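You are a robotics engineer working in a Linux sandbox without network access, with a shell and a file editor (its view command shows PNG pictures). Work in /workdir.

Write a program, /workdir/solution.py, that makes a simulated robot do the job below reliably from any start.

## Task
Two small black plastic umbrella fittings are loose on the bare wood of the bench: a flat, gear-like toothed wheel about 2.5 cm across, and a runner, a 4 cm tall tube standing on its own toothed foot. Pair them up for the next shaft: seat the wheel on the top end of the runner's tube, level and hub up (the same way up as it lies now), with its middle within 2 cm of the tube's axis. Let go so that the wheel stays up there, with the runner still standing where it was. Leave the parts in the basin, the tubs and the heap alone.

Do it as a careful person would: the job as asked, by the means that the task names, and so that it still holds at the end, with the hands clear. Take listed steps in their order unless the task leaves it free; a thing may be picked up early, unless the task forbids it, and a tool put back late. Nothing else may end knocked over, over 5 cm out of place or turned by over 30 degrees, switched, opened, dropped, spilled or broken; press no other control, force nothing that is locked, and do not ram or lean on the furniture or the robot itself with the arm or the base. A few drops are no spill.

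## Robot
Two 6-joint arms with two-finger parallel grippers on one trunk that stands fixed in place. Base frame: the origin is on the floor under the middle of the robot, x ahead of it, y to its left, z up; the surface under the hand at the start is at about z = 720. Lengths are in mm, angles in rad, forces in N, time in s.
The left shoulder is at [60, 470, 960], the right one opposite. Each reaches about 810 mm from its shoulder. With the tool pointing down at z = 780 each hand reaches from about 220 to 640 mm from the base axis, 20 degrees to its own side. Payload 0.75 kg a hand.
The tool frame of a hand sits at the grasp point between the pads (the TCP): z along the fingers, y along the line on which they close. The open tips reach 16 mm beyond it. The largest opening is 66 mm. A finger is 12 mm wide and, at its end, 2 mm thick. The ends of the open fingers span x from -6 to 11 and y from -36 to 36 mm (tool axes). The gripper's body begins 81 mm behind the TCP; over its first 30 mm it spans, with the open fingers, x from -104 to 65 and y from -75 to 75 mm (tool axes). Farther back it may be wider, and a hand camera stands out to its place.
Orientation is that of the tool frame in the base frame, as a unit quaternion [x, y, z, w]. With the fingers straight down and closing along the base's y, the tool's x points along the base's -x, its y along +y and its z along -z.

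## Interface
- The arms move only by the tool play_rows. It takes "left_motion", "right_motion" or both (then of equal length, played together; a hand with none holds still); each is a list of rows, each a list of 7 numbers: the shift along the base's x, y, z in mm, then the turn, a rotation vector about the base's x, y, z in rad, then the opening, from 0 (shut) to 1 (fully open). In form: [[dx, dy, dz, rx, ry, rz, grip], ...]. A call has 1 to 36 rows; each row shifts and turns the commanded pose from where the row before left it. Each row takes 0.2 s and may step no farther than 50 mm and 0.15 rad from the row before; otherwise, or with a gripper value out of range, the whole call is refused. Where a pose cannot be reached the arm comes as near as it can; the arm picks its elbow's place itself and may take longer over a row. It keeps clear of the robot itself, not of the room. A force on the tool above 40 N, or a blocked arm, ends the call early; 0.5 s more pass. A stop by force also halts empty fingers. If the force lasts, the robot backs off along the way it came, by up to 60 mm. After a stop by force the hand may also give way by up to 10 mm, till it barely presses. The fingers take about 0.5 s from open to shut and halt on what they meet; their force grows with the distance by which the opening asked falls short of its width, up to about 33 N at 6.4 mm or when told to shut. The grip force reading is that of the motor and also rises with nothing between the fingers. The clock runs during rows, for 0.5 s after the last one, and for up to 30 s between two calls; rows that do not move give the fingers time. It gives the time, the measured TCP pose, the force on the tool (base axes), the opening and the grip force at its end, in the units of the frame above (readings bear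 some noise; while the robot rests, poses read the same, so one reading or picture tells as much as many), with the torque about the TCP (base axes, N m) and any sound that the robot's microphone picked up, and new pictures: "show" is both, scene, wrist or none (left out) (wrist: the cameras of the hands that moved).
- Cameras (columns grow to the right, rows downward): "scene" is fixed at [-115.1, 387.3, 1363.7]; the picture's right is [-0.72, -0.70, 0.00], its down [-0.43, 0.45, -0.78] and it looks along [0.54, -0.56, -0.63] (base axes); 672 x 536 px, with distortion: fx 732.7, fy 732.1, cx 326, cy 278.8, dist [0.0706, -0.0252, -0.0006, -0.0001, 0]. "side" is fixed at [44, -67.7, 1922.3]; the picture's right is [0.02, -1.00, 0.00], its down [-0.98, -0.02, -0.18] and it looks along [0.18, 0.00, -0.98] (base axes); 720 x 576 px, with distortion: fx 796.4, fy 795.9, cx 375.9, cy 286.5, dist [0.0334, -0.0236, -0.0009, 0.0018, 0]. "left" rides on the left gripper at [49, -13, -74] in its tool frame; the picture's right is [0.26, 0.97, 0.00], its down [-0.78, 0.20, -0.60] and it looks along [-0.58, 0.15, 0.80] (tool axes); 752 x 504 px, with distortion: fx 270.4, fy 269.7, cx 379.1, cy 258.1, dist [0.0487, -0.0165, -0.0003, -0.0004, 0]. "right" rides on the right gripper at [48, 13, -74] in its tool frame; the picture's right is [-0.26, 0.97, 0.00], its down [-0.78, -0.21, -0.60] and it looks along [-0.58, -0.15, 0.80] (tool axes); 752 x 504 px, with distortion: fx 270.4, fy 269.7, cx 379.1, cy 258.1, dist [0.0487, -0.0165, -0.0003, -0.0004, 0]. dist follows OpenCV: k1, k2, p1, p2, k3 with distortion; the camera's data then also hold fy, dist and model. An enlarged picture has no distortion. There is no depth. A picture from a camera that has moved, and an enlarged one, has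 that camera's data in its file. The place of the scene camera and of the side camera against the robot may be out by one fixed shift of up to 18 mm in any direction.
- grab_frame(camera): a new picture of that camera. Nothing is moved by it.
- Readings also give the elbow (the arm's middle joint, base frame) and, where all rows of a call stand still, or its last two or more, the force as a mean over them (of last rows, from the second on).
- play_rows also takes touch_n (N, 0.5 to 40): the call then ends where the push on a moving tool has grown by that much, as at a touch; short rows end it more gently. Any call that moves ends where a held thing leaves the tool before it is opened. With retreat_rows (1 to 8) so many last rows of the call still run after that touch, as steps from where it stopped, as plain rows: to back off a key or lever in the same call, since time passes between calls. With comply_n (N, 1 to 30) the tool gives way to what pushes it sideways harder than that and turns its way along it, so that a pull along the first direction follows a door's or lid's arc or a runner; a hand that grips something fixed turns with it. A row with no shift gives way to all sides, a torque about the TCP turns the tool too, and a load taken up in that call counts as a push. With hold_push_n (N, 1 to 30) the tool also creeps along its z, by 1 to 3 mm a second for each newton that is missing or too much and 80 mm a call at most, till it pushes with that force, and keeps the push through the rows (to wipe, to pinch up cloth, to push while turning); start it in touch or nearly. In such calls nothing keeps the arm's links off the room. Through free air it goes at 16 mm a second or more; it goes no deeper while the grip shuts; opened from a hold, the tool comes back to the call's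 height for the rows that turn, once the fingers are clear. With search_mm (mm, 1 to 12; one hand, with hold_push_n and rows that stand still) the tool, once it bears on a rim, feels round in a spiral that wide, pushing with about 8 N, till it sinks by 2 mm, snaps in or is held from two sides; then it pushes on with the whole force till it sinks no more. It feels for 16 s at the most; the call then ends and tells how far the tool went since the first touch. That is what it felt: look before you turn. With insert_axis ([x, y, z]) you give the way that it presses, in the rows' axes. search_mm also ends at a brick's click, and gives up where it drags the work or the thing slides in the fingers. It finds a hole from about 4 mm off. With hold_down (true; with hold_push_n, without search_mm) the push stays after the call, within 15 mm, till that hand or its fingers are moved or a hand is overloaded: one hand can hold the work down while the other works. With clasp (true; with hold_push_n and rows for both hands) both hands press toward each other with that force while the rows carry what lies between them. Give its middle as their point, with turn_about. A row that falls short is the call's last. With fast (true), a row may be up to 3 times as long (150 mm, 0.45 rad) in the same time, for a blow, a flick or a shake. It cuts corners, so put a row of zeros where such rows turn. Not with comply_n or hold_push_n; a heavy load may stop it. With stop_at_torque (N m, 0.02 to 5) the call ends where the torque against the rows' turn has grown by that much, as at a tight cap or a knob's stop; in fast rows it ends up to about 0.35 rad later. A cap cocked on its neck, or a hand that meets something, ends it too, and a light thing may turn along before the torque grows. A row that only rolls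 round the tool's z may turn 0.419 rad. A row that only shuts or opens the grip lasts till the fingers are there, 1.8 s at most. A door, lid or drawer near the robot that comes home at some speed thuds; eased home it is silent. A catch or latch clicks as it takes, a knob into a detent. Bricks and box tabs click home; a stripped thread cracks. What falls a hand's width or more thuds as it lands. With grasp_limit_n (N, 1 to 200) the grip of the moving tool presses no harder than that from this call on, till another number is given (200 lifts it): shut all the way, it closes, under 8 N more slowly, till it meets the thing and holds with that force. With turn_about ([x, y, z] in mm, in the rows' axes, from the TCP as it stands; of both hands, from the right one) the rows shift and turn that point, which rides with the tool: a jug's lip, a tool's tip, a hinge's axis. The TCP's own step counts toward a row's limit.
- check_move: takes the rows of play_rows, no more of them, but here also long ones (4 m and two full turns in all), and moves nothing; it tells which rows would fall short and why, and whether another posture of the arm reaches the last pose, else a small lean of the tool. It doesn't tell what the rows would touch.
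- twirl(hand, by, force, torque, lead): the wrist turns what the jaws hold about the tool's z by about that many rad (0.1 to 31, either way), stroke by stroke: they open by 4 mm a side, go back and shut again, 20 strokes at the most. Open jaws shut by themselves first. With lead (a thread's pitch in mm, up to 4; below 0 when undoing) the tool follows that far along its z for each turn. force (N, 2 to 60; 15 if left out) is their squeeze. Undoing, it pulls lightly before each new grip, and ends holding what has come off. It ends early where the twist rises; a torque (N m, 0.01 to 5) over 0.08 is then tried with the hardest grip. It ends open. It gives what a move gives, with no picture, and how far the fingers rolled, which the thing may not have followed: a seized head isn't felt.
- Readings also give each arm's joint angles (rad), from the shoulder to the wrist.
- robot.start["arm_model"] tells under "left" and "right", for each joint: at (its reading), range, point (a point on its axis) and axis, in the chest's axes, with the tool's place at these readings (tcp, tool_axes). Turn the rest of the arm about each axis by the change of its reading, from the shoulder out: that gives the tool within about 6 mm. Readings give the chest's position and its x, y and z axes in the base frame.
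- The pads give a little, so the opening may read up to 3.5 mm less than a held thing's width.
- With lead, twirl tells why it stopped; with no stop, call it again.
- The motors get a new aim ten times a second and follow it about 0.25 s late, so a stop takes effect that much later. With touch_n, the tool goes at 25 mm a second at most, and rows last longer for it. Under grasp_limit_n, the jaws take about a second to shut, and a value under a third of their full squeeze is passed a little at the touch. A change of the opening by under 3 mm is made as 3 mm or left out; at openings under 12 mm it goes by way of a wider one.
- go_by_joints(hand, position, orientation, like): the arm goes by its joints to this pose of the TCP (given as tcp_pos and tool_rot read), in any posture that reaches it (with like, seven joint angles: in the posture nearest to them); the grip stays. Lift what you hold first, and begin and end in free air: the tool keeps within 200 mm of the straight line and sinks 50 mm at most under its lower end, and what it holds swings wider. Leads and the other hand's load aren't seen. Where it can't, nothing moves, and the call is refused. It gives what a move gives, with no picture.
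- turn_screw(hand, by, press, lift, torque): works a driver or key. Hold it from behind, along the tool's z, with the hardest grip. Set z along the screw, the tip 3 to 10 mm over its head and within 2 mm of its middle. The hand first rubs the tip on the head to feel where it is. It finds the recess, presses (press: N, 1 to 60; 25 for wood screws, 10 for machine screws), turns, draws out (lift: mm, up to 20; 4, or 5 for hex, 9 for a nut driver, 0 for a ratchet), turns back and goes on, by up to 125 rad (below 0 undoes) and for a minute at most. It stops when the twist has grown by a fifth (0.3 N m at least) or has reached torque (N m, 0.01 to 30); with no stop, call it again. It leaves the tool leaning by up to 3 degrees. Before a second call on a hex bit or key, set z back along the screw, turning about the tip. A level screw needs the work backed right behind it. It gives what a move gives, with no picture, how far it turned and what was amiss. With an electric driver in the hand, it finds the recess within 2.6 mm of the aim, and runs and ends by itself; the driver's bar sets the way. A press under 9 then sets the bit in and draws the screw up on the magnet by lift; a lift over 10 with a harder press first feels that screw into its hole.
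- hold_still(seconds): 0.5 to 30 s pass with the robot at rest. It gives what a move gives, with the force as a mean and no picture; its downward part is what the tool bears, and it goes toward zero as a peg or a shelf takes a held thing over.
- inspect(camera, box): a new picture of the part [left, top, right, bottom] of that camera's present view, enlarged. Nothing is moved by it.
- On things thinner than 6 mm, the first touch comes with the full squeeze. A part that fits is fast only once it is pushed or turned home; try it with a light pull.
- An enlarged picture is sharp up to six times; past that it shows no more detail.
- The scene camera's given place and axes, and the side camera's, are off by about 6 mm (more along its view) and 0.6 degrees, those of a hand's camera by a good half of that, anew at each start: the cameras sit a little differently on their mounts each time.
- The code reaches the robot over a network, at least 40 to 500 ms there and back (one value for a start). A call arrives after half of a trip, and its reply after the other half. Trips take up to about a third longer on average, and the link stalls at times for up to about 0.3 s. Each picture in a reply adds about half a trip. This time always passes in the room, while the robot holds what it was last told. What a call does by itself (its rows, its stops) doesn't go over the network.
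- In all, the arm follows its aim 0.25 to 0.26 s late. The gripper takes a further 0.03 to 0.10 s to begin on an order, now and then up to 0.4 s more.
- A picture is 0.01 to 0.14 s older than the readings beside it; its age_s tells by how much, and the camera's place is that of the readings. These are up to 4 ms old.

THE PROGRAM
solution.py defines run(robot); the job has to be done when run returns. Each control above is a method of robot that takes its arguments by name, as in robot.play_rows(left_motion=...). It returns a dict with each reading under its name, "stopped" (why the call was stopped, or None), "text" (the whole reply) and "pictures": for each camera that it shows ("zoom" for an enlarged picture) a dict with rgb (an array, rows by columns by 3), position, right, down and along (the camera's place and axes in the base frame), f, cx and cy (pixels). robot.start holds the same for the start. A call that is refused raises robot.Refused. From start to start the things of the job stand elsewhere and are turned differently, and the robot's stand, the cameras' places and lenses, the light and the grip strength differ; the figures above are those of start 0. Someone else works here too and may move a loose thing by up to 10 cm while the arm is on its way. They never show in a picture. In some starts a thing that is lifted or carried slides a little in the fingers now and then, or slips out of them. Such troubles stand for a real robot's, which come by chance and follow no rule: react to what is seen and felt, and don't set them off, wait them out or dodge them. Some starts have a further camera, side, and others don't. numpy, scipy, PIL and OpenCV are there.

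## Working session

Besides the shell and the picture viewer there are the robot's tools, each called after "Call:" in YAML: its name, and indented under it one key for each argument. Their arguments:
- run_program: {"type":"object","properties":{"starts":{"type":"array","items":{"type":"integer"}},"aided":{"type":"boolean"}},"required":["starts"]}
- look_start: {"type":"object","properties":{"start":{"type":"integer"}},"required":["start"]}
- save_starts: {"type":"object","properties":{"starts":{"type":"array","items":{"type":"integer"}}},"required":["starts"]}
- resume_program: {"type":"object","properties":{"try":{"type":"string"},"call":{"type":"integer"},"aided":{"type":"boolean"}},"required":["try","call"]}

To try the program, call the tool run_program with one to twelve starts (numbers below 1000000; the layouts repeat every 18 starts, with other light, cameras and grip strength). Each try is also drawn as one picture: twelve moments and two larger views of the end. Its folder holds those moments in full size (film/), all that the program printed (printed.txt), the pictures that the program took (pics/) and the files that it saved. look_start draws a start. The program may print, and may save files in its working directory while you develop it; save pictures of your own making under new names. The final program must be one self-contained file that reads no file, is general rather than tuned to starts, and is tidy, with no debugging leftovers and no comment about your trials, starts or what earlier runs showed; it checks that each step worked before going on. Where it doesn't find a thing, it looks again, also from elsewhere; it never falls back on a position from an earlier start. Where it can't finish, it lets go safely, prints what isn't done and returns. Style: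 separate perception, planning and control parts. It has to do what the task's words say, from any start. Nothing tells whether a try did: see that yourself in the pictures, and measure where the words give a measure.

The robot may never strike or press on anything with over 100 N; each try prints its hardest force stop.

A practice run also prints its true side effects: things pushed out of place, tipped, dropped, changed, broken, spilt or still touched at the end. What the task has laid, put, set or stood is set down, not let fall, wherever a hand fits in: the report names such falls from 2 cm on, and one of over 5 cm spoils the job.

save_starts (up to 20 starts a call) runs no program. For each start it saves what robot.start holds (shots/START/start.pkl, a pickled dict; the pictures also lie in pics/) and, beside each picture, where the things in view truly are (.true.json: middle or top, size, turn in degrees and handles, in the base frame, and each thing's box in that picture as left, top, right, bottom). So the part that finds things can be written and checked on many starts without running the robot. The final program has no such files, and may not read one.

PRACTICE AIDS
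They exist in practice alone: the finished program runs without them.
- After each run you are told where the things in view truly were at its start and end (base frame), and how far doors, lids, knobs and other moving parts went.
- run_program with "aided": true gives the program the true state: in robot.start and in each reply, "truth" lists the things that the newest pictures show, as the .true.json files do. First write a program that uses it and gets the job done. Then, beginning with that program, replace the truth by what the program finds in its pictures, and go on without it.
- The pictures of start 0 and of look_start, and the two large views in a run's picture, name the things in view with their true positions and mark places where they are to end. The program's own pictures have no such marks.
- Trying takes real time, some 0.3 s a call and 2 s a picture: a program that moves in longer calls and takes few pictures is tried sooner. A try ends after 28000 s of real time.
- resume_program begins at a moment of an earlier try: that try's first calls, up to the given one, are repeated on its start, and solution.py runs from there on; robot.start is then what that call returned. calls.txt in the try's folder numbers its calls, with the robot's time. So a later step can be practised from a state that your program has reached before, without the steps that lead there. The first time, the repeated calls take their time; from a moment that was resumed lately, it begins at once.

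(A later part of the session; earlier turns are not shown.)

View /workdir/dev/m_scene_0.png

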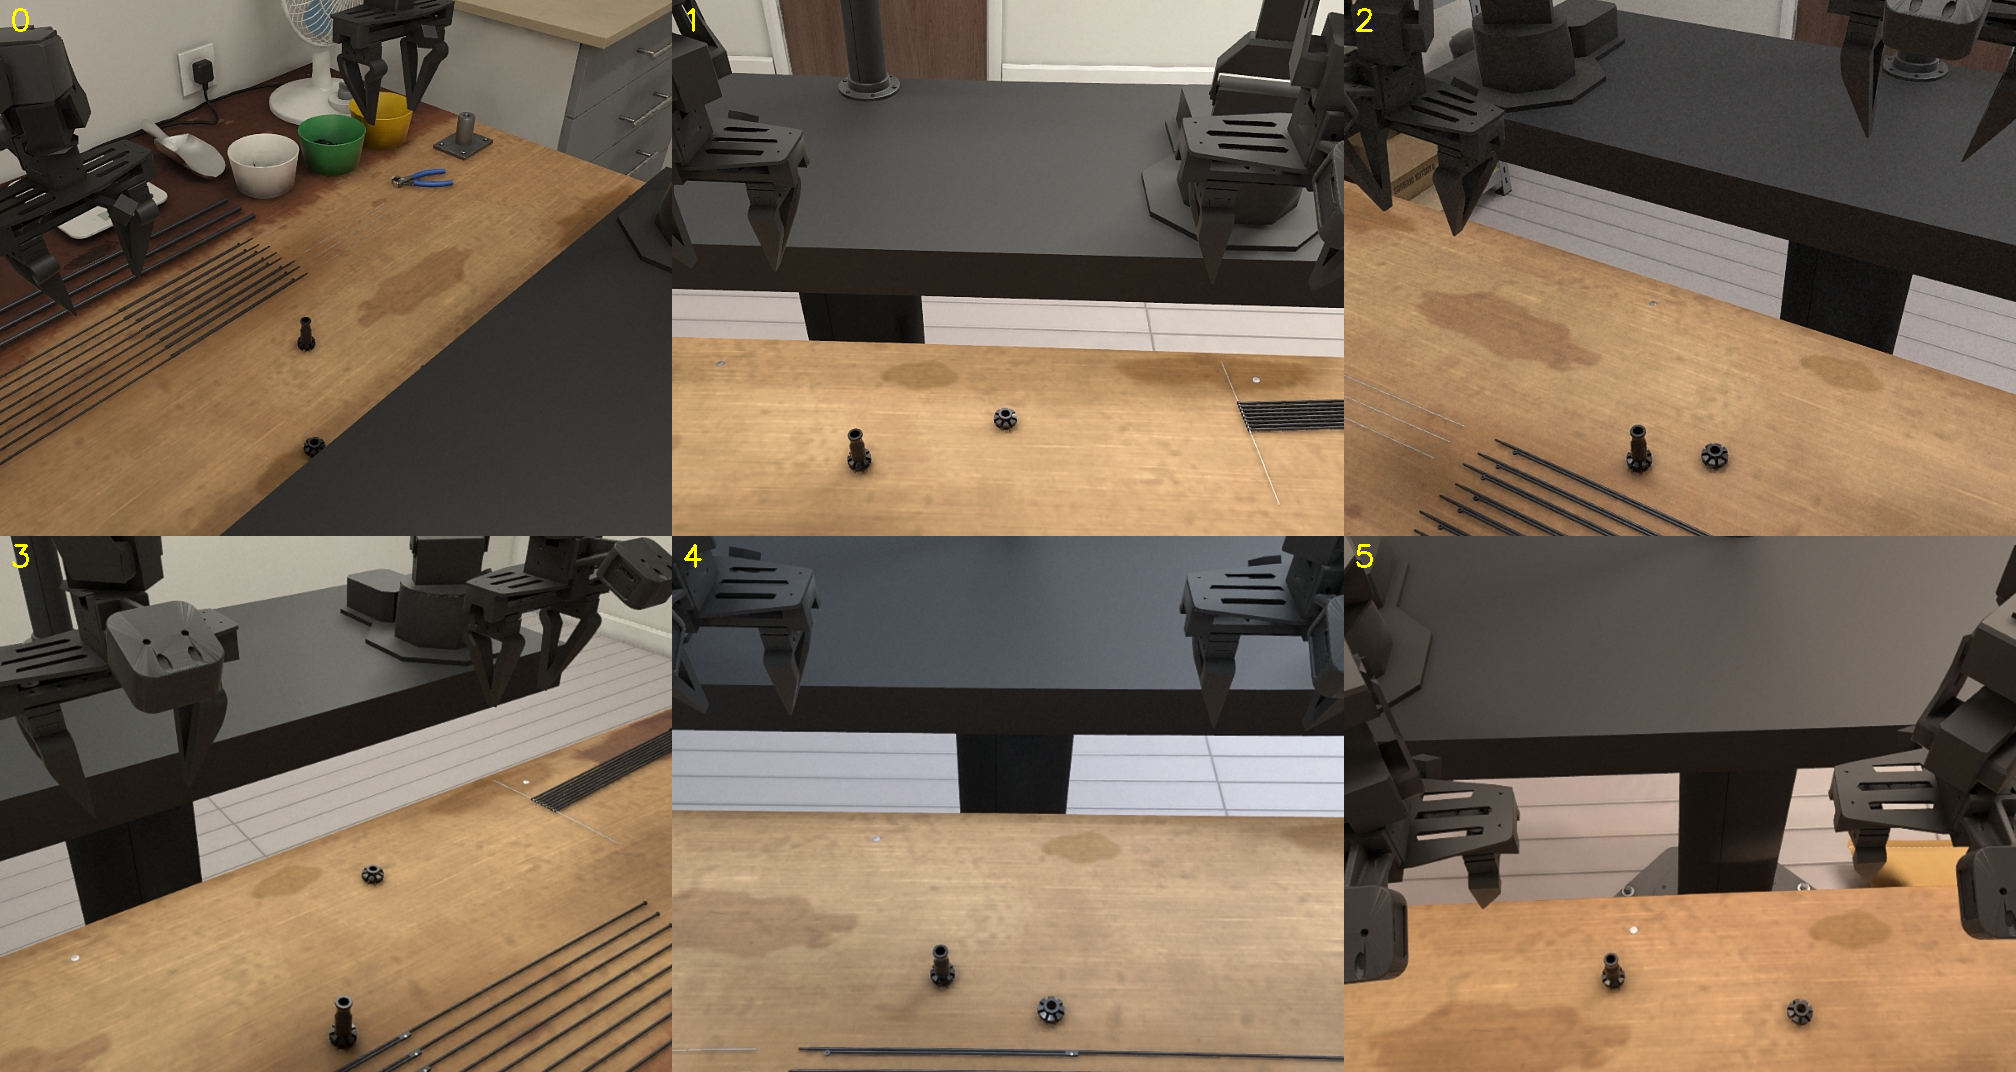

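View /workdir/dev/m_scene_1.png

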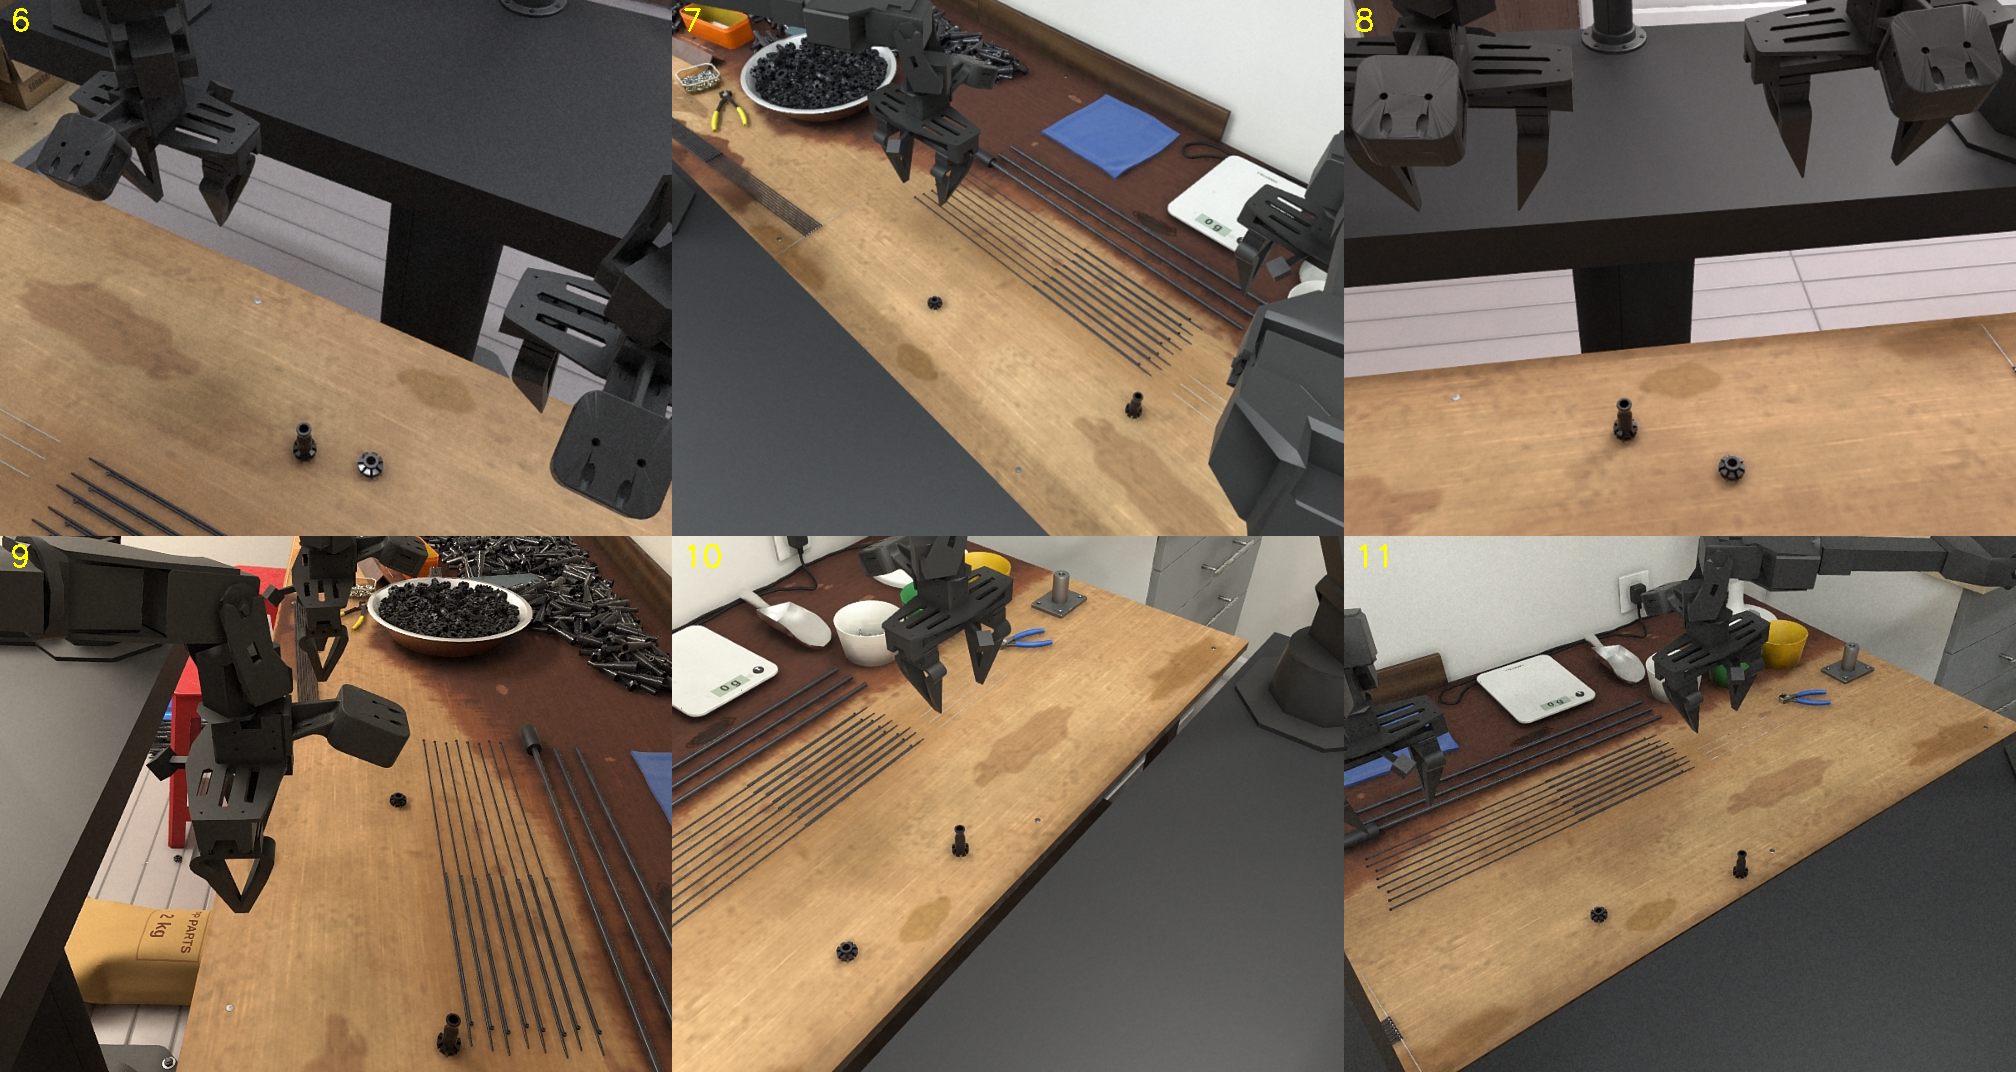

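View /workdir/dev/m_scene_2.png

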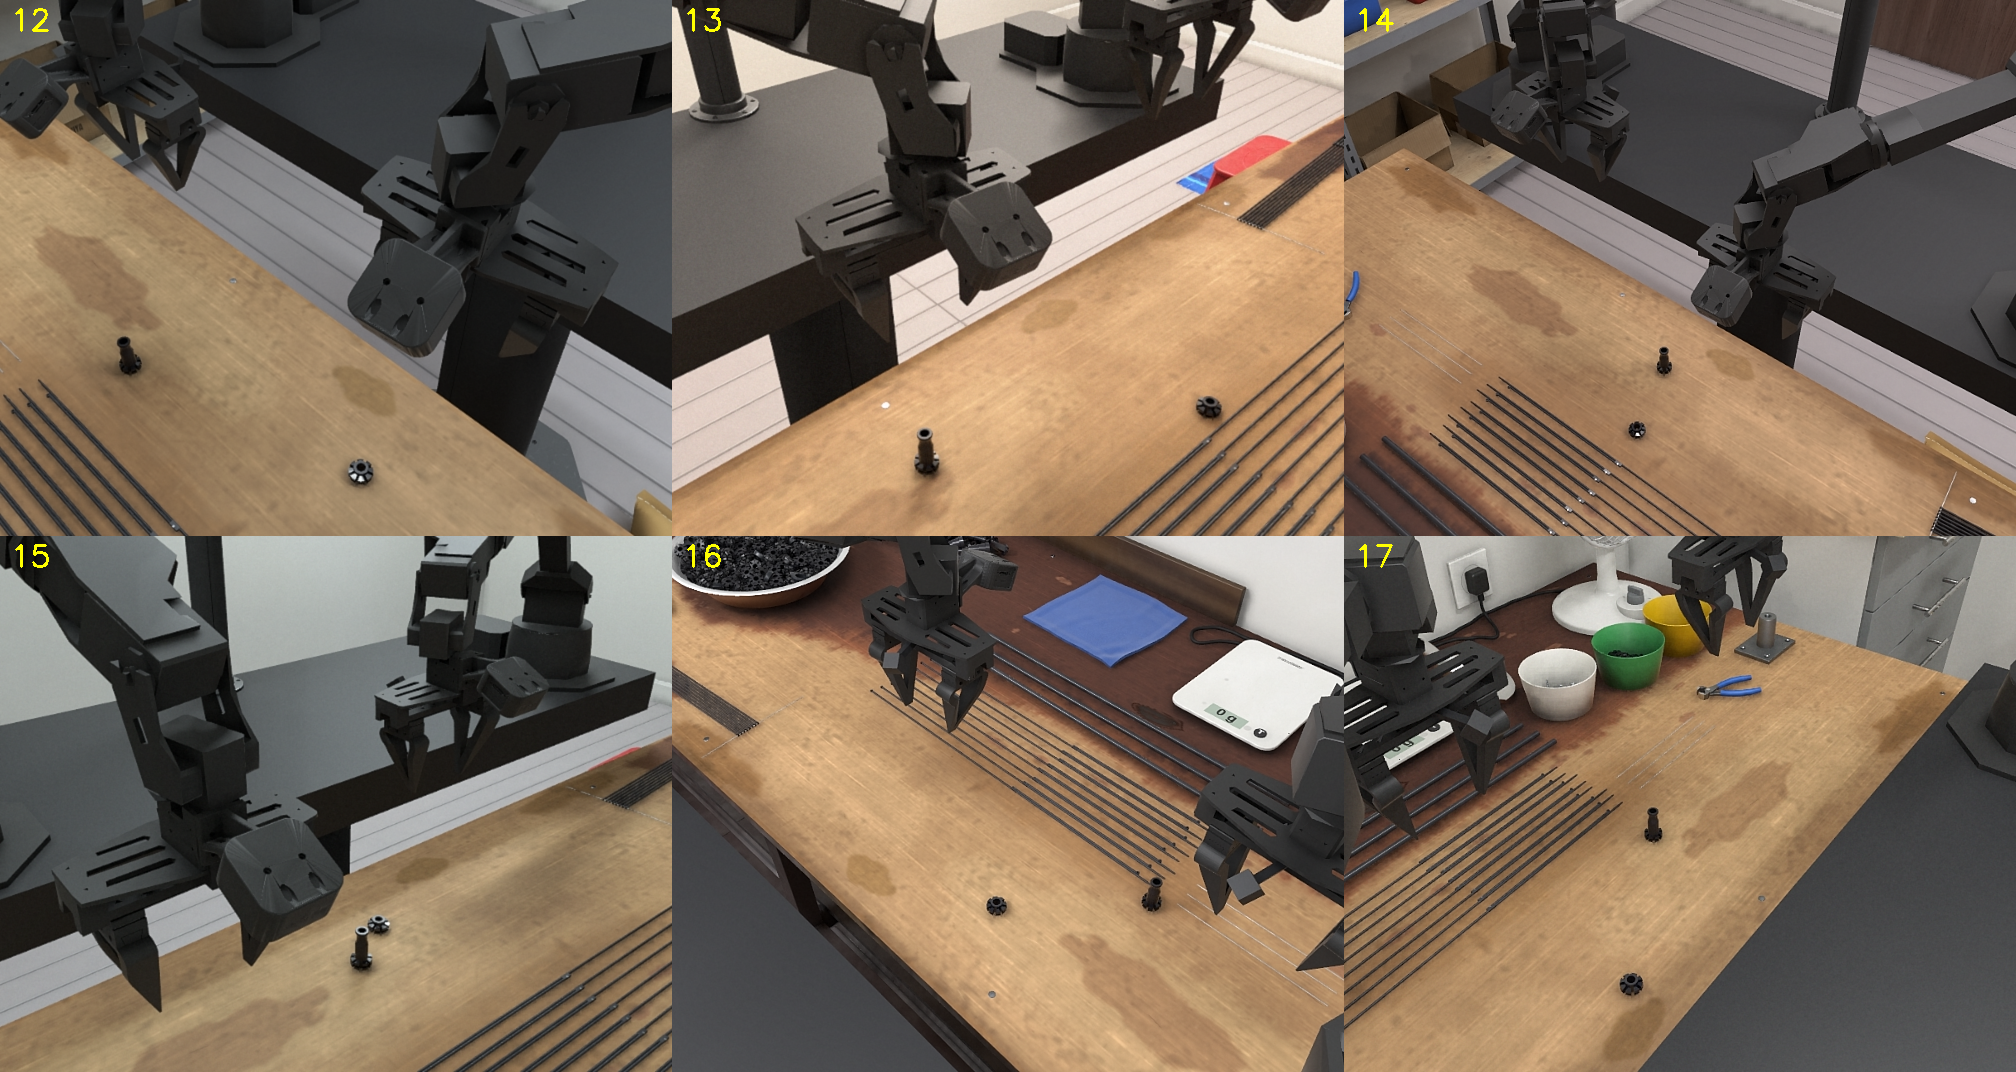

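View /workdir/dev/m_side_0.png

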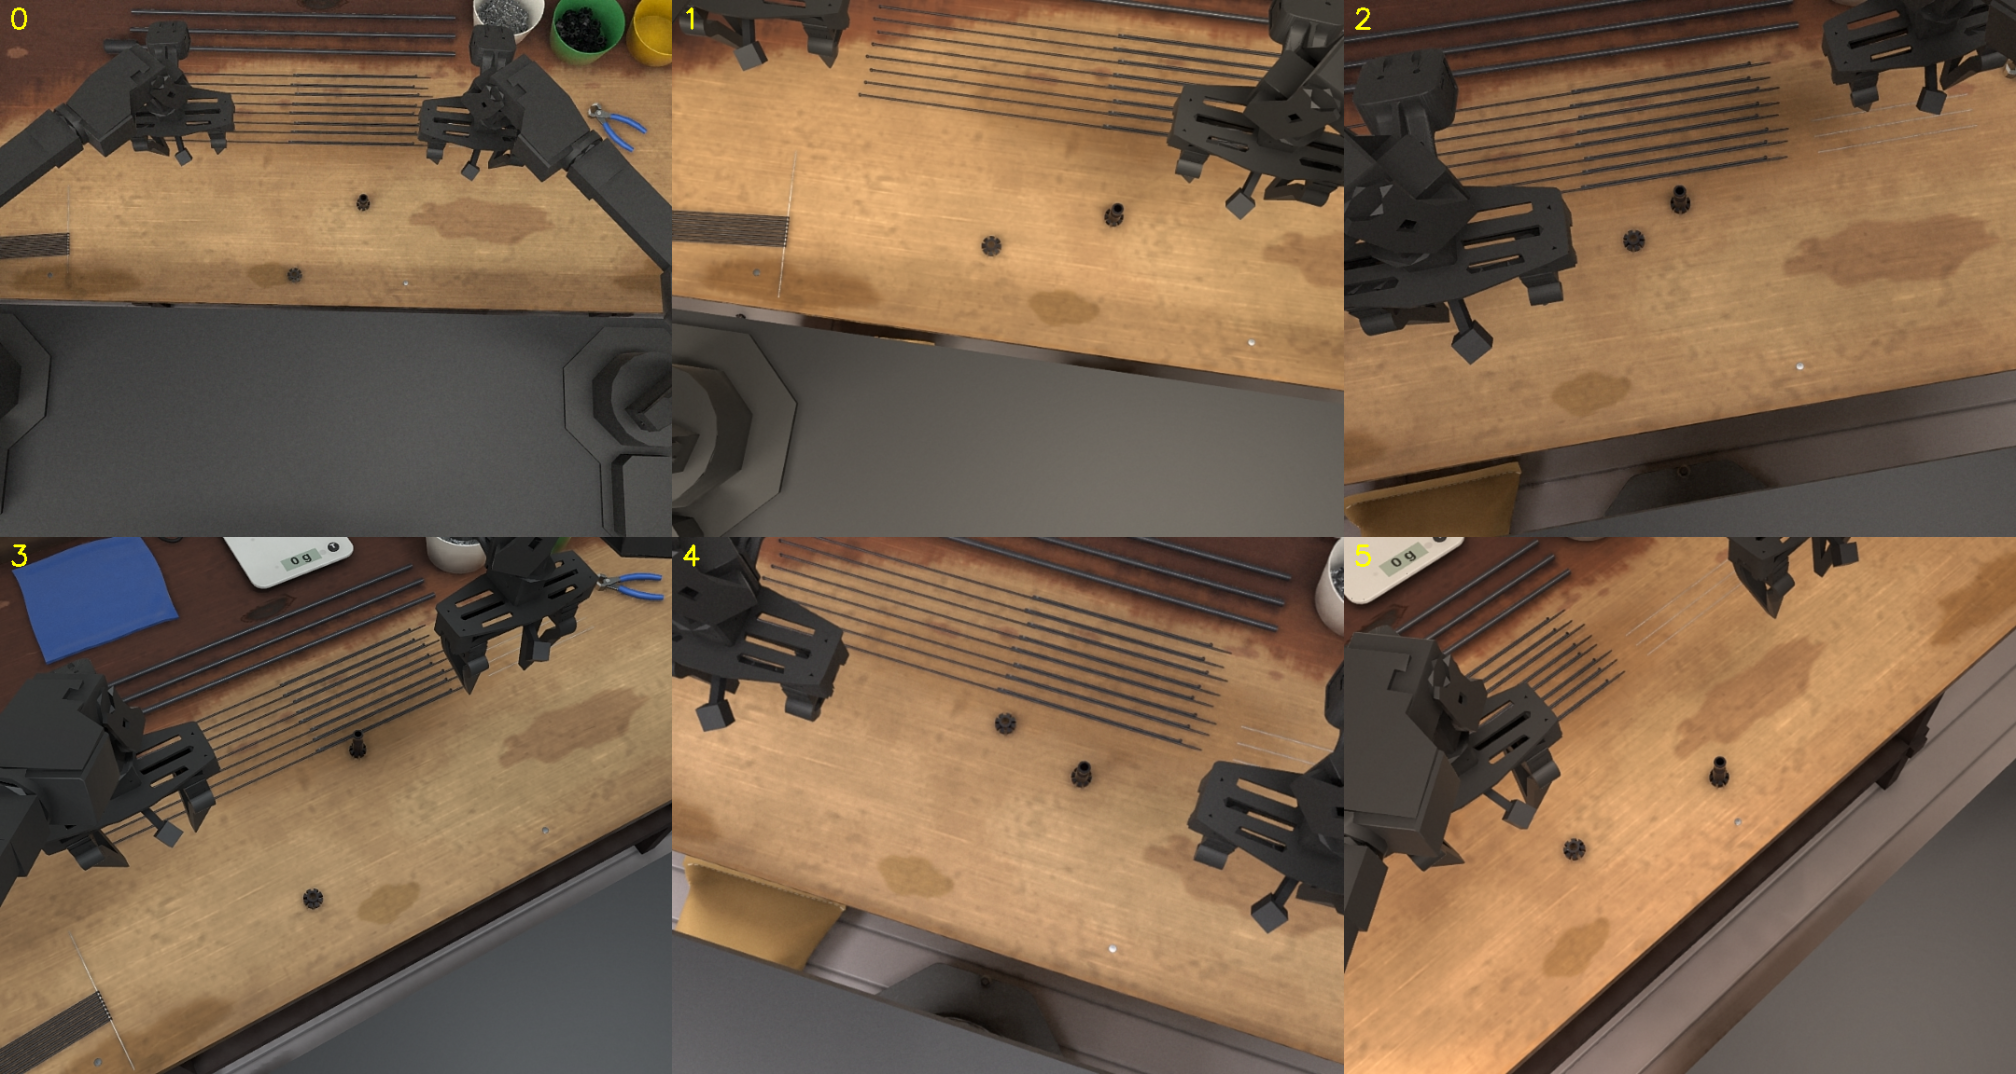

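View /workdir/dev/m_left_0.png

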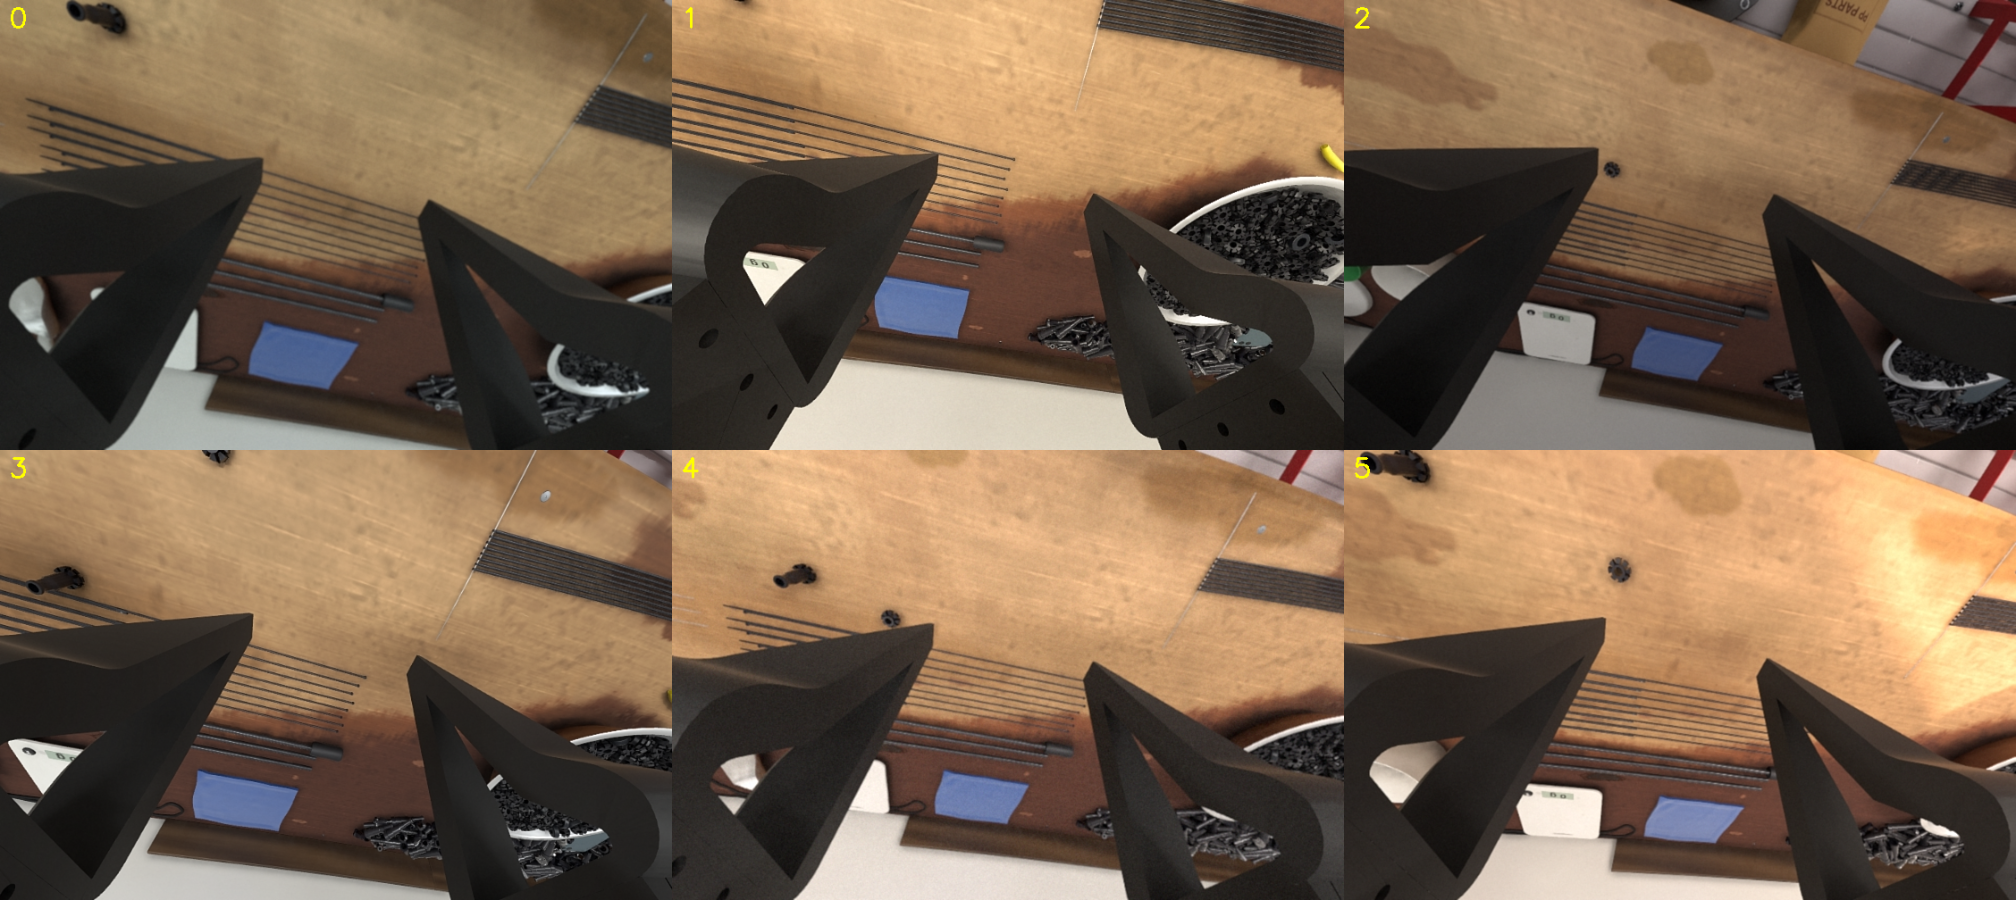

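```bash
cd /workdir; python3 -c "
import pickle,numpy as np
from scipy.spatial.transform import Rotation as R
np.set_printoptions(precision=2,suppress=True,linewidth=200)
for i in range(18):
    s=pickle.load(open(f'shots/{i}/start.pkl','rb'))
    out=[]
    for h in ['left','right']:
        p=s['pictures'][h]; Rt=R.from_quat(s[h+'_tool_rot']).as_matrix()
        out+= [Rt.T@(p['position']-s[h+'_tcp_pos']), Rt.T@p['along'], p['f'],p['rgb'].shape[:2]]
    print(i,*out, s['chest position'], s['arm_model']['left']['point'][1], s['pictures']['scene']['f'], s['pictures']['side']['f'], s['pictures']['side']['position'])
"
```

```text
0 [ 48.95 -10.9  -74.5 ] [-0.58  0.15  0.8 ] 270.4 (504, 752) [ 48.64  12.61 -73.31] [-0.58 -0.15  0.8 ] 270.4 (504, 752) [0.0, 0.2, 959.9] [60.0, 470.0, 0.0] 732.7 796.4 [  44.   -67.7 1922.3]
1 [ 49.97 -13.9  -74.7 ] [-0.58  0.15  0.8 ] 270.4 (504, 752) [ 48.68  13.08 -72.6 ] [-0.58 -0.15  0.8 ] 270.4 (504, 752) [0.1, -0.0, 960.0] [60.0, 470.0, 0.0] 732.7 796.4 [ 133.1  151.5 1582.2]
2 [ 49.55 -13.35 -74.44] [-0.58  0.15  0.8 ] 270.4 (504, 752) [ 48.43  12.66 -73.3 ] [-0.58 -0.15  0.8 ] 270.4 (504, 752) [-0.1, 0.0, 960.1] [60.0, 470.0, 0.0] 732.7 796.4 [ 195.1  -21.9 1505.9]
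3 [ 49.82 -12.7  -74.21] [-0.58  0.15  0.8 ] 270.4 (504, 752) [ 48.06  12.66 -73.55] [-0.58 -0.15  0.8 ] 270.4 (504, 752) [0.0, -0.1, 960.2] [60.0, 470.0, 0.0] 726.5 736.1 [  79.2  241.6 1503.8]
4 [ 49.72 -14.3  -74.52] [-0.58  0.15  0.8 ] 270.4 (504, 752) [ 48.36  13.01 -73.32] [-0.58 -0.15  0.8 ] 270.4 (504, 752) [-0.1, 0.0, 960.1] [60.0, 470.0, 0.0] 732.7 796.4 [ 229.5  -66.4 1506.3]
5 [ 49.82 -13.6  -74.47] [-0.58  0.15  0.8 ] 270.4 (504, 752) [ 48.51  13.06 -73.1 ] [-0.58 -0.15  0.8 ] 270.4 (504, 752) [0.0, -0.1, 960.0] [60.0, 470.0, 0.0] 732.7 796.4 [ 132.1   94.8 1482.7]
6 [ 48.62 -14.45 -74.37] [-0.58  0.15  0.8 ] 270.4 (504, 752) [ 48.64  13.16 -73.45] [-0.58 -0.15  0.8 ] 270.4 (504, 752) [-0.1, 0.0, 960.2] [60.0, 470.0, 0.0] 732.7 796.4 [ 200.5   56.6 1503.9]
7 [ 50.27 -12.85 -74.63] [-0.58  0.15  0.8 ] 270.4 (504, 752) [ 48.46  12.76 -73.19] [-0.58 -0.15  0.8 ] 270.4 (504, 752) [0.0, -0.0, 959.7] [60.0, 470.0, 0.0] 608.9 796.4 [  31.    20.5 1938.3]
8 [ 48.25 -11.05 -74.43] [-0.58  0.15  0.8 ] 270.4 (504, 752) [ 48.44  12.61 -73.11] [-0.58 -0.15  0.8 ] 270.4 (504, 752) [-0.2, -0.0, 960.3] [60.0, 470.0, 0.0] 732.7 796.4 [  55.4 -157.  1471.2]
9 [ 47.25 -14.   -74.65] [-0.58  0.15  0.8 ] 270.4 (504, 752) [ 48.76  13.01 -73.32] [-0.57 -0.15  0.8 ] 270.4 (504, 752) [0.1, 0.2, 960.1] [60.0, 470.0, 0.0] 665.6 796.4 [ 622.5   -7.6 1548. ]
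10 [ 46.87 -12.89 -74.49] [-0.58  0.15  0.8 ] 270.4 (504, 752) [ 48.86  12.86 -73.24] [-0.58 -0.15  0.8 ] 270.4 (504, 752) [-0.2, 0.0, 960.0] [60.0, 470.0, 0.0] 732.7 796.4 [  61.5  145.1 1938.5]
11 [ 48.17 -11.4  -74.16] [-0.58  0.15  0.8 ] 270.4 (504, 752) [ 48.51  12.72 -73.28] [-0.58 -0.15  0.8 ] 270.4 (504, 752) [-0.0, 0.1, 960.0] [60.0, 470.0, 0.0] 632.8 796.4 [ -12.9 -201.2 1880.2]
12 [ 47.1  -12.3  -74.43] [-0.58  0.15  0.8 ] 270.4 (504, 752) [ 48.61  12.41 -73.11] [-0.58 -0.15  0.8 ] 270.4 (504, 752) [0.2, -0.1, 959.8] [60.0, 470.0, 0.0] 732.7 796.4 [ 496.3 -126.4 1897.8]
13 [ 50.22 -13.55 -74.38] [-0.58  0.15  0.8 ] 270.4 (504, 752) [ 48.01  12.96 -73.25] [-0.58 -0.15  0.8 ] 270.4 (504, 752) [0.1, -0.0, 960.0] [60.0, 470.0, 0.0] 732.7 796.4 [ 172.9   70.7 1558.1]
14 [ 47.37 -12.   -74.42] [-0.58  0.15  0.8 ] 270.4 (504, 752) [ 48.84  12.62 -73.17] [-0.58 -0.15  0.8 ] 270.4 (504, 752) [0.1, 0.0, 960.0] [60.0, 470.0, 0.0] 732.7 796.4 [  75.4   79.  1498.6]
15 [ 47.42 -14.15 -74.62] [-0.58  0.15  0.8 ] 270.4 (504, 752) [ 48.53  13.1  -73.07] [-0.57 -0.15  0.8 ] 270.4 (504, 752) [-0.1, -0.1, 960.1] [60.0, 470.0, 0.0] 732.7 796.4 [ -20.9 -160.  1527.1]
16 [ 47.51 -12.56 -73.76] [-0.58  0.15  0.8 ] 270.4 (504, 752) [ 48.79  12.76 -73.39] [-0.58 -0.15  0.8 ] 270.4 (504, 752) [0.1, -0.0, 960.1] [60.0, 470.0, 0.0] 732.7 796.4 [ 679.6  104.1 1819.1]
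17 [ 49.65 -11.9  -74.4 ] [-0.58  0.15  0.8 ] 270.4 (504, 752) [ 48.59  12.66 -73.49] [-0.58 -0.15  0.8 ] 270.4 (504, 752) [0.0, -0.2, 960.0] [60.0, 470.0, 0.0] 732.7 796.4 [   2.5   88.1 1880.8]
```

```bash
cd /workdir; cat > solution.py <<'EOF'
import numpy as np, pickle, cv2
from scipy.spatial.transform import Rotation as Rot

def project(p, X):
    d = np.asarray(X,float)-p['position']
    return np.array([p['cx']+p['f']*(d@p['right'])/(d@p['along']), p['cy']+p['f']*(d@p['down'])/(d@p['along'])])

def run(robot):
    s = robot.start
    print(s['truth'])
    tr = s['truth']
    if isinstance(tr, dict): tr = tr.get('things', tr)
    W = np.array([t for t in tr if 'notch' in t['name']][0]['centre'])
    R = np.array([t for t in tr if 'runner' in t['name']][0]['centre'])
    out = []
    for cam in ['scene','side']:
        for X in (W,R):
            u = project(s['pictures'][cam], X)
            r = robot.inspect(camera=cam, box=[int(u[0]-45),int(u[1]-45),int(u[0]+45),int(u[1]+45)])
            print(r['text']); print({k:(v.shape if k=='rgb' else v) for k,v in r['pictures']['zoom'].items()})
            out.append(r)
    pickle.dump(out, open('probe.pkl','wb'))
EOF
```

```text
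(no output)
```

Call:
run_program:
  starts: [3]
  aided: true

```text
start 3: the program crashed; ended at 0 s after 2 calls; force stops 0; side effects: none; picture: runs/002_start3/film.png
truly, at the start (base frame, mm): fallen notch middle [344.0, 147.0, 726.0], turned 114.0 degrees; upright runner in the heap middle [501.0, 2.0, 742.0], turned 28.0 degrees; stretcher middle [528.0, -61.0, 721.0], turned to 0.0 degrees (shut 0.0, open 165.0); spare end of the tie wire of the set middle [306.0, 402.0, 721.0], turned -175.0 degrees; spare end of the tie wire of the set middle [289.0, 400.0, 721.0], turned to -0.0 degrees (shut -130.0, open 130.0); stretcher middle [546.0, -65.0, 721.0], turned to 0.0 degrees (shut 0.0, open 165.0); spare end of the tie wire of the set middle [273.0, 399.0, 721.0], turned to -0.0 degrees (shut -130.0, open 130.0); stretcher middle [562.0, -69.0, 721.0], turned to 0.0 degrees (shut 0.0, open 165.0); stretcher middle [580.0, -61.0, 721.0], turned to 0.0 degrees (shut 0.0, open 165.0); stretcher middle [596.0, -65.0, 721.0], turned to 0.0 degrees (shut 0.0, open 165.0); umbrella rib middle [525.0, 83.0, 721.0], turned -90.0 degrees; stretcher middle [614.0, -69.0, 721.0], turned to 0.0 degrees (shut 0.0, open 165.0); umbrella rib middle [543.0, 79.0, 721.0], turned -90.0 degrees; stretcher middle [630.0, -61.0, 721.0], turned to 0.0 degrees (shut 0.0, open 165.0); umbrella rib middle [559.0, 75.0, 721.0], turned -90.0 degrees; umbrella rib middle [577.0, 83.0, 721.0], turned -90.0 degrees
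truly, at the end (base frame, mm): fallen notch middle [344.0, 147.0, 726.0], turned 114.0 degrees; upright runner in the heap middle [501.0, 2.0, 742.0], turned 28.0 degrees; stretcher middle [528.0, -61.0, 721.0], turned to 0.0 degrees (shut 0.0, open 165.0); spare end of the tie wire of the set middle [306.0, 402.0, 721.0], turned -175.0 degrees; spare end of the tie wire of the set middle [289.0, 400.0, 721.0], turned to -0.0 degrees (shut -130.0, open 130.0); stretcher middle [546.0, -65.0, 721.0], turned to 0.0 degrees (shut 0.0, open 165.0); spare end of the tie wire of the set middle [273.0, 399.0, 721.0], turned to -0.0 degrees (shut -130.0, open 130.0); stretcher middle [562.0, -69.0, 721.0], turned to 0.0 degrees (shut 0.0, open 165.0); stretcher middle [580.0, -61.0, 721.0], turned to 0.0 degrees (shut 0.0, open 165.0); stretcher middle [596.0, -65.0, 721.0], turned to 0.0 degrees (shut 0.0, open 165.0); umbrella rib middle [525.0, 83.0, 721.0], turned -90.0 degrees; stretcher middle [614.0, -69.0, 721.0], turned to 0.0 degrees (shut 0.0, open 165.0); umbrella rib middle [543.0, 79.0, 721.0], turned -90.0 degrees; stretcher middle [630.0, -61.0, 721.0], turned to 0.0 degrees (shut 0.0, open 165.0); umbrella rib middle [559.0, 75.0, 721.0], turned -90.0 degrees; umbrella rib middle [577.0, 83.0, 721.0], turned -90.0 degrees
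truly, parts that move: stretcher turns from 0 (shut) to 165 (open) degrees: 0 at the start, 0 to 0 on the way, 0 at the end; spare end of the tie wire of the set turns from -130 (shut) to 130 (open) degrees: -0 at the start, -0 to -0 on the way, -0 at the end; stretcher turns from 0 (shut) to 165 (open) degrees: 0 at the start, 0 to 0 on the way, 0 at the end; spare end of the tie wire of the set turns from -130 (shut) to 130 (open) degrees: -0 at the start, -0 to -0 on the way, -0 at the end; stretcher turns from 0 (shut) to 165 (open) degrees: 0 at the start, 0 to 0 on the way, 0 at the end; stretcher turns from 0 (shut) to 165 (open) degrees: 0 at the start, 0 to 0 on the way, 0 at the end; stretcher turns from 0 (shut) to 165 (open) degrees: 0 at the start, 0 to 0 on the way, 0 at the end; stretcher turns from 0 (shut) to 165 (open) degrees: 0 at the start, 0 to 0 on the way, 0 at the end
e tie wire of the set', 'centre': [273.0, 399.0, 721.0], 'moves': 'turns', 'axis': [0.08, -1.0, 0.0], 'pivot': [281.0, 400.0, 721.0], 'now': -0.0, 'shut_open': [-130.0, 130.0]}, {'name': 'stretcher', 'centre': [562.0, -69.0, 721.0], 'moves': 'turns', 'axis': [0.0, 0.0, 1.0], 'pivot': [562.0, 37.0, 721.0], 'now': 0.0, 'shut_open': [0.0, 165.0]}, {'name': 'stretcher', 'centre': [580.0, -61.0, 721.0], 'moves': 'turns', 'axis': [0.0, 0.0, 1.0], 'pivot': [580.0, 45.0, 721.0], 'now': 0.0, 'shut_open': [0.0, 165.0]}, {'name': 'stretcher', 'centre': [596.0, -65.0, 721.0], 'moves': 'turns', 'axis': [0.0, 0.0, 1.0], 'pivot': [596.0, 41.0, 721.0], 'now': 0.0, 'shut_open': [0.0, 165.0]}, {'name': 'umbrella rib', 'centre': [525.0, 83.0, 721.0], 'size': [537.0, 4.0, 3.0], 'yaw': -90.0, 'tilt': 0, 'foot_top_z': [720.0, 723.0]}, {'name': 'stretcher', 'centre': [614.0, -69.0, 721.0], 'moves': 'turns',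 'axis': [0.0, 0.0, 1.0], 'pivot': [614.0, 37.0, 721.0], 'now': 0.0, 'shut_open': [0.0, 165.0]}, {'name': 'umbrella rib', 'centre': [543.0, 79.0, 721.0], 'size': [537.0, 4.0, 3.0], 'yaw': -90.0, 'tilt': 0, 'foot_top_z': [720.0, 723.0]}, {'name': 'stretcher', 'centre': [630.0, -61.0, 721.0], 'moves': 'turns', 'axis': [0.0, 0.0, 1.0], 'pivot': [630.0, 45.0, 721.0], 'now': 0.0, 'shut_open': [0.0, 165.0]}, {'name': 'umbrella rib', 'centre': [559.0, 75.0, 721.0], 'size': [537.0, 4.0, 3.0], 'yaw': -90.0, 'tilt': 0, 'foot_top_z': [720.0, 723.0]}, {'name': 'umbrella rib', 'centre': [577.0, 83.0, 721.0], 'size': [537.0, 4.0, 3.0], 'yaw': -90.0, 'tilt': 0, 'foot_top_z': [720.0, 723.0]}]
5.98 times; it has an f, cx and cy of its own
{'position': array([ 824.5, -220.6, 1204.2]), 'right': array([0.5477, 0.8367, 0.    ]), 'down': array([ 0.4537, -0.297 , -0.8402]), 'along': array([-0.703 ,  0.4602, -0.5422]), 'f': 4341.0, 'cx': 85.1, 'cy': -150.5, 'age_s': 0.1, 'rgb': (538, 672, 3)}
Traceback (most recent call last):
  File "solution.py", line 19, in run
    r = robot.inspect(camera=cam, box=[int(u[0]-45),int(u[1]-45),int(u[0]+45),int(u[1]+45)])
Refused: 543 is not a number from 0 to 536
```

```bash
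cd /workdir; ls runs/002_start3 runs/002_start3/*/; cat > dev/plib.py <<'EOF'
import numpy as np, pickle, cv2
from scipy.spatial.transform import Rotation as Rot
np.set_printoptions(precision=2, suppress=True, linewidth=200)

def project(p, X):
    d = np.asarray(X,float)-p['position']
    x, y = (d@p['right'])/(d@p['along']), (d@p['down'])/(d@p['along'])
    k = p.get('dist')
    if k is not None:
        r2 = x*x+y*y; s = 1+k[0]*r2+k[1]*r2*r2; x, y = x*s, y*s
    return np.array([p['cx']+p['f']*x, p['cy']+p['f']*y])

def tool_rot(heading, tilt):
    base = Rot.from_quat([0,1,0,0])
    return Rot.from_rotvec([0,0,heading])*Rot.from_rotvec([0,-tilt,0])*base

class Arm:
    def __init__(s, robot, h):
        s.r, s.h = robot, h
        s.last = robot.start
        s.p = np.array(robot.start[h+'_tcp_pos']); s.R = Rot.from_quat(robot.start[h+'_tool_rot']); s.g = 1.0
    def meas(s):
        return np.array(s.last[s.h+'_tcp_pos']), Rot.from_quat(s.last[s.h+'_tool_rot'])
    def go(s, p, R=None, g=None, step=30, hold=0, **kw):
        R = s.R if R is None else R; g = s.g if g is None else g
        dp = np.array(p,float)-s.p; dr = (R*s.R.inv()).as_rotvec()
        n = int(max(1, np.ceil(np.linalg.norm(dp)/step), np.ceil(np.linalg.norm(dr)/0.12)))
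        rows = [[*(dp/n).tolist(), *(dr/n).tolist(), g]]*n + [[0,0,0,0,0,0,g]]*hold
        s.last = s.r.play_rows(**{s.h+'_motion': rows}, **kw)
        s.p, s.R, s.g = np.array(p,float), R, g
        m, Rm = s.meas()
        print('t %.1f'%s.last['time_s'], 'cmd', s.p, 'err', m-s.p, 'rot', np.degrees((Rm*s.R.inv()).as_rotvec()), 'F', s.last[s.h+'_ft_force'], 'w', s.last[s.h+'_gripper_width'], s.last[s.h+'_grasp_force'], s.last['stopped'])
        return s.last

def zoom(robot, cam, pic, X, half=None):
    H, W = pic['rgb'].shape[:2]
    u = project(pic, X)
    w = W/12 if half is None else half; h = w*H/W
    l = int(np.clip(u[0]-w, 0, W-2*w-1)); t = int(np.clip(u[1]-h, 0, H-2*h-1))
    return robot.inspect(camera=cam, box=[l, t, int(l+2*w), int(t+2*h)])

def truth(s):
    tr = s['truth']
    W = [np.array(t['centre']) for t in tr if 'notch' in t['name']]
    R = [np.array(t['centre']) for t in tr if 'runner' in t['name']]
    return (W[0] if W else None), (R[0] if R else None)
EOF
cat > dev/p1.py <<'EOF'
def run(robot):
    s = robot.start
    W, R = truth(s)
    out = []
    for cam in ['scene','side']:
        for X in (W,R):
            out.append(zoom(robot, cam, s['pictures'][cam], X))
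    a = Arm(robot,'left')
    sh = np.array([60,470.])
    for X in (W, R):
        hd = np.arctan2(*(X[:2]-sh)[::-1])
        Rt = tool_rot(hd, np.radians(25))
        a.go([X[0]-20*np.cos(hd),X[1]-20*np.sin(hd),830], Rt)
        r = a.go([X[0]-20*np.cos(hd),X[1]-20*np.sin(hd),X[2]+55], Rt, show='both'); out.append(r)
        print(r['text'])
        out.append(zoom(robot,'left',r['pictures']['left'],X, 90))
        for d in ([0,0,0],[1,0,0],[1,0,0],[1,0,0],[1,0,0],[-1,0,0],[-1,0,0],[-1,0,0],[-1,0,0],[-2,0,0],[-2,0,0],[0,2,0],[0,2,0],[0,2,0],[0,-2,0],[0,-2,0],[0,-2,0],[0,0,2],[0,0,2],[0,0,2],[0,0,2],[0,0,-2],[0,0,-2],[0,0,-2],[0,0,-2]):
            a.go(a.p+d)
        a.go(a.p+[0,0,60])
    pickle.dump(out, open('probe.pkl','wb'))
EOF
cat dev/plib.py dev/p1.py > solution.py
```

```text
runs/002_start3:
calls.txt
film
film.png
pics
printed.txt
solution.py

runs/002_start3/film/:
00_0s.png
01_0s.png
02_0s.png
03_0s.png
04_0s.png
05_0s.png
06_0s.png
07_0s.png
08_0s.png
09_0s.png
10_0s.png
11_0s.png

runs/002_start3/pics/:
000_left.json
000_left.png
000_right.json
000_right.png
000_scene.json
000_scene.png
000_side.json
000_side.png
001_zoom.json
001_zoom.png
```

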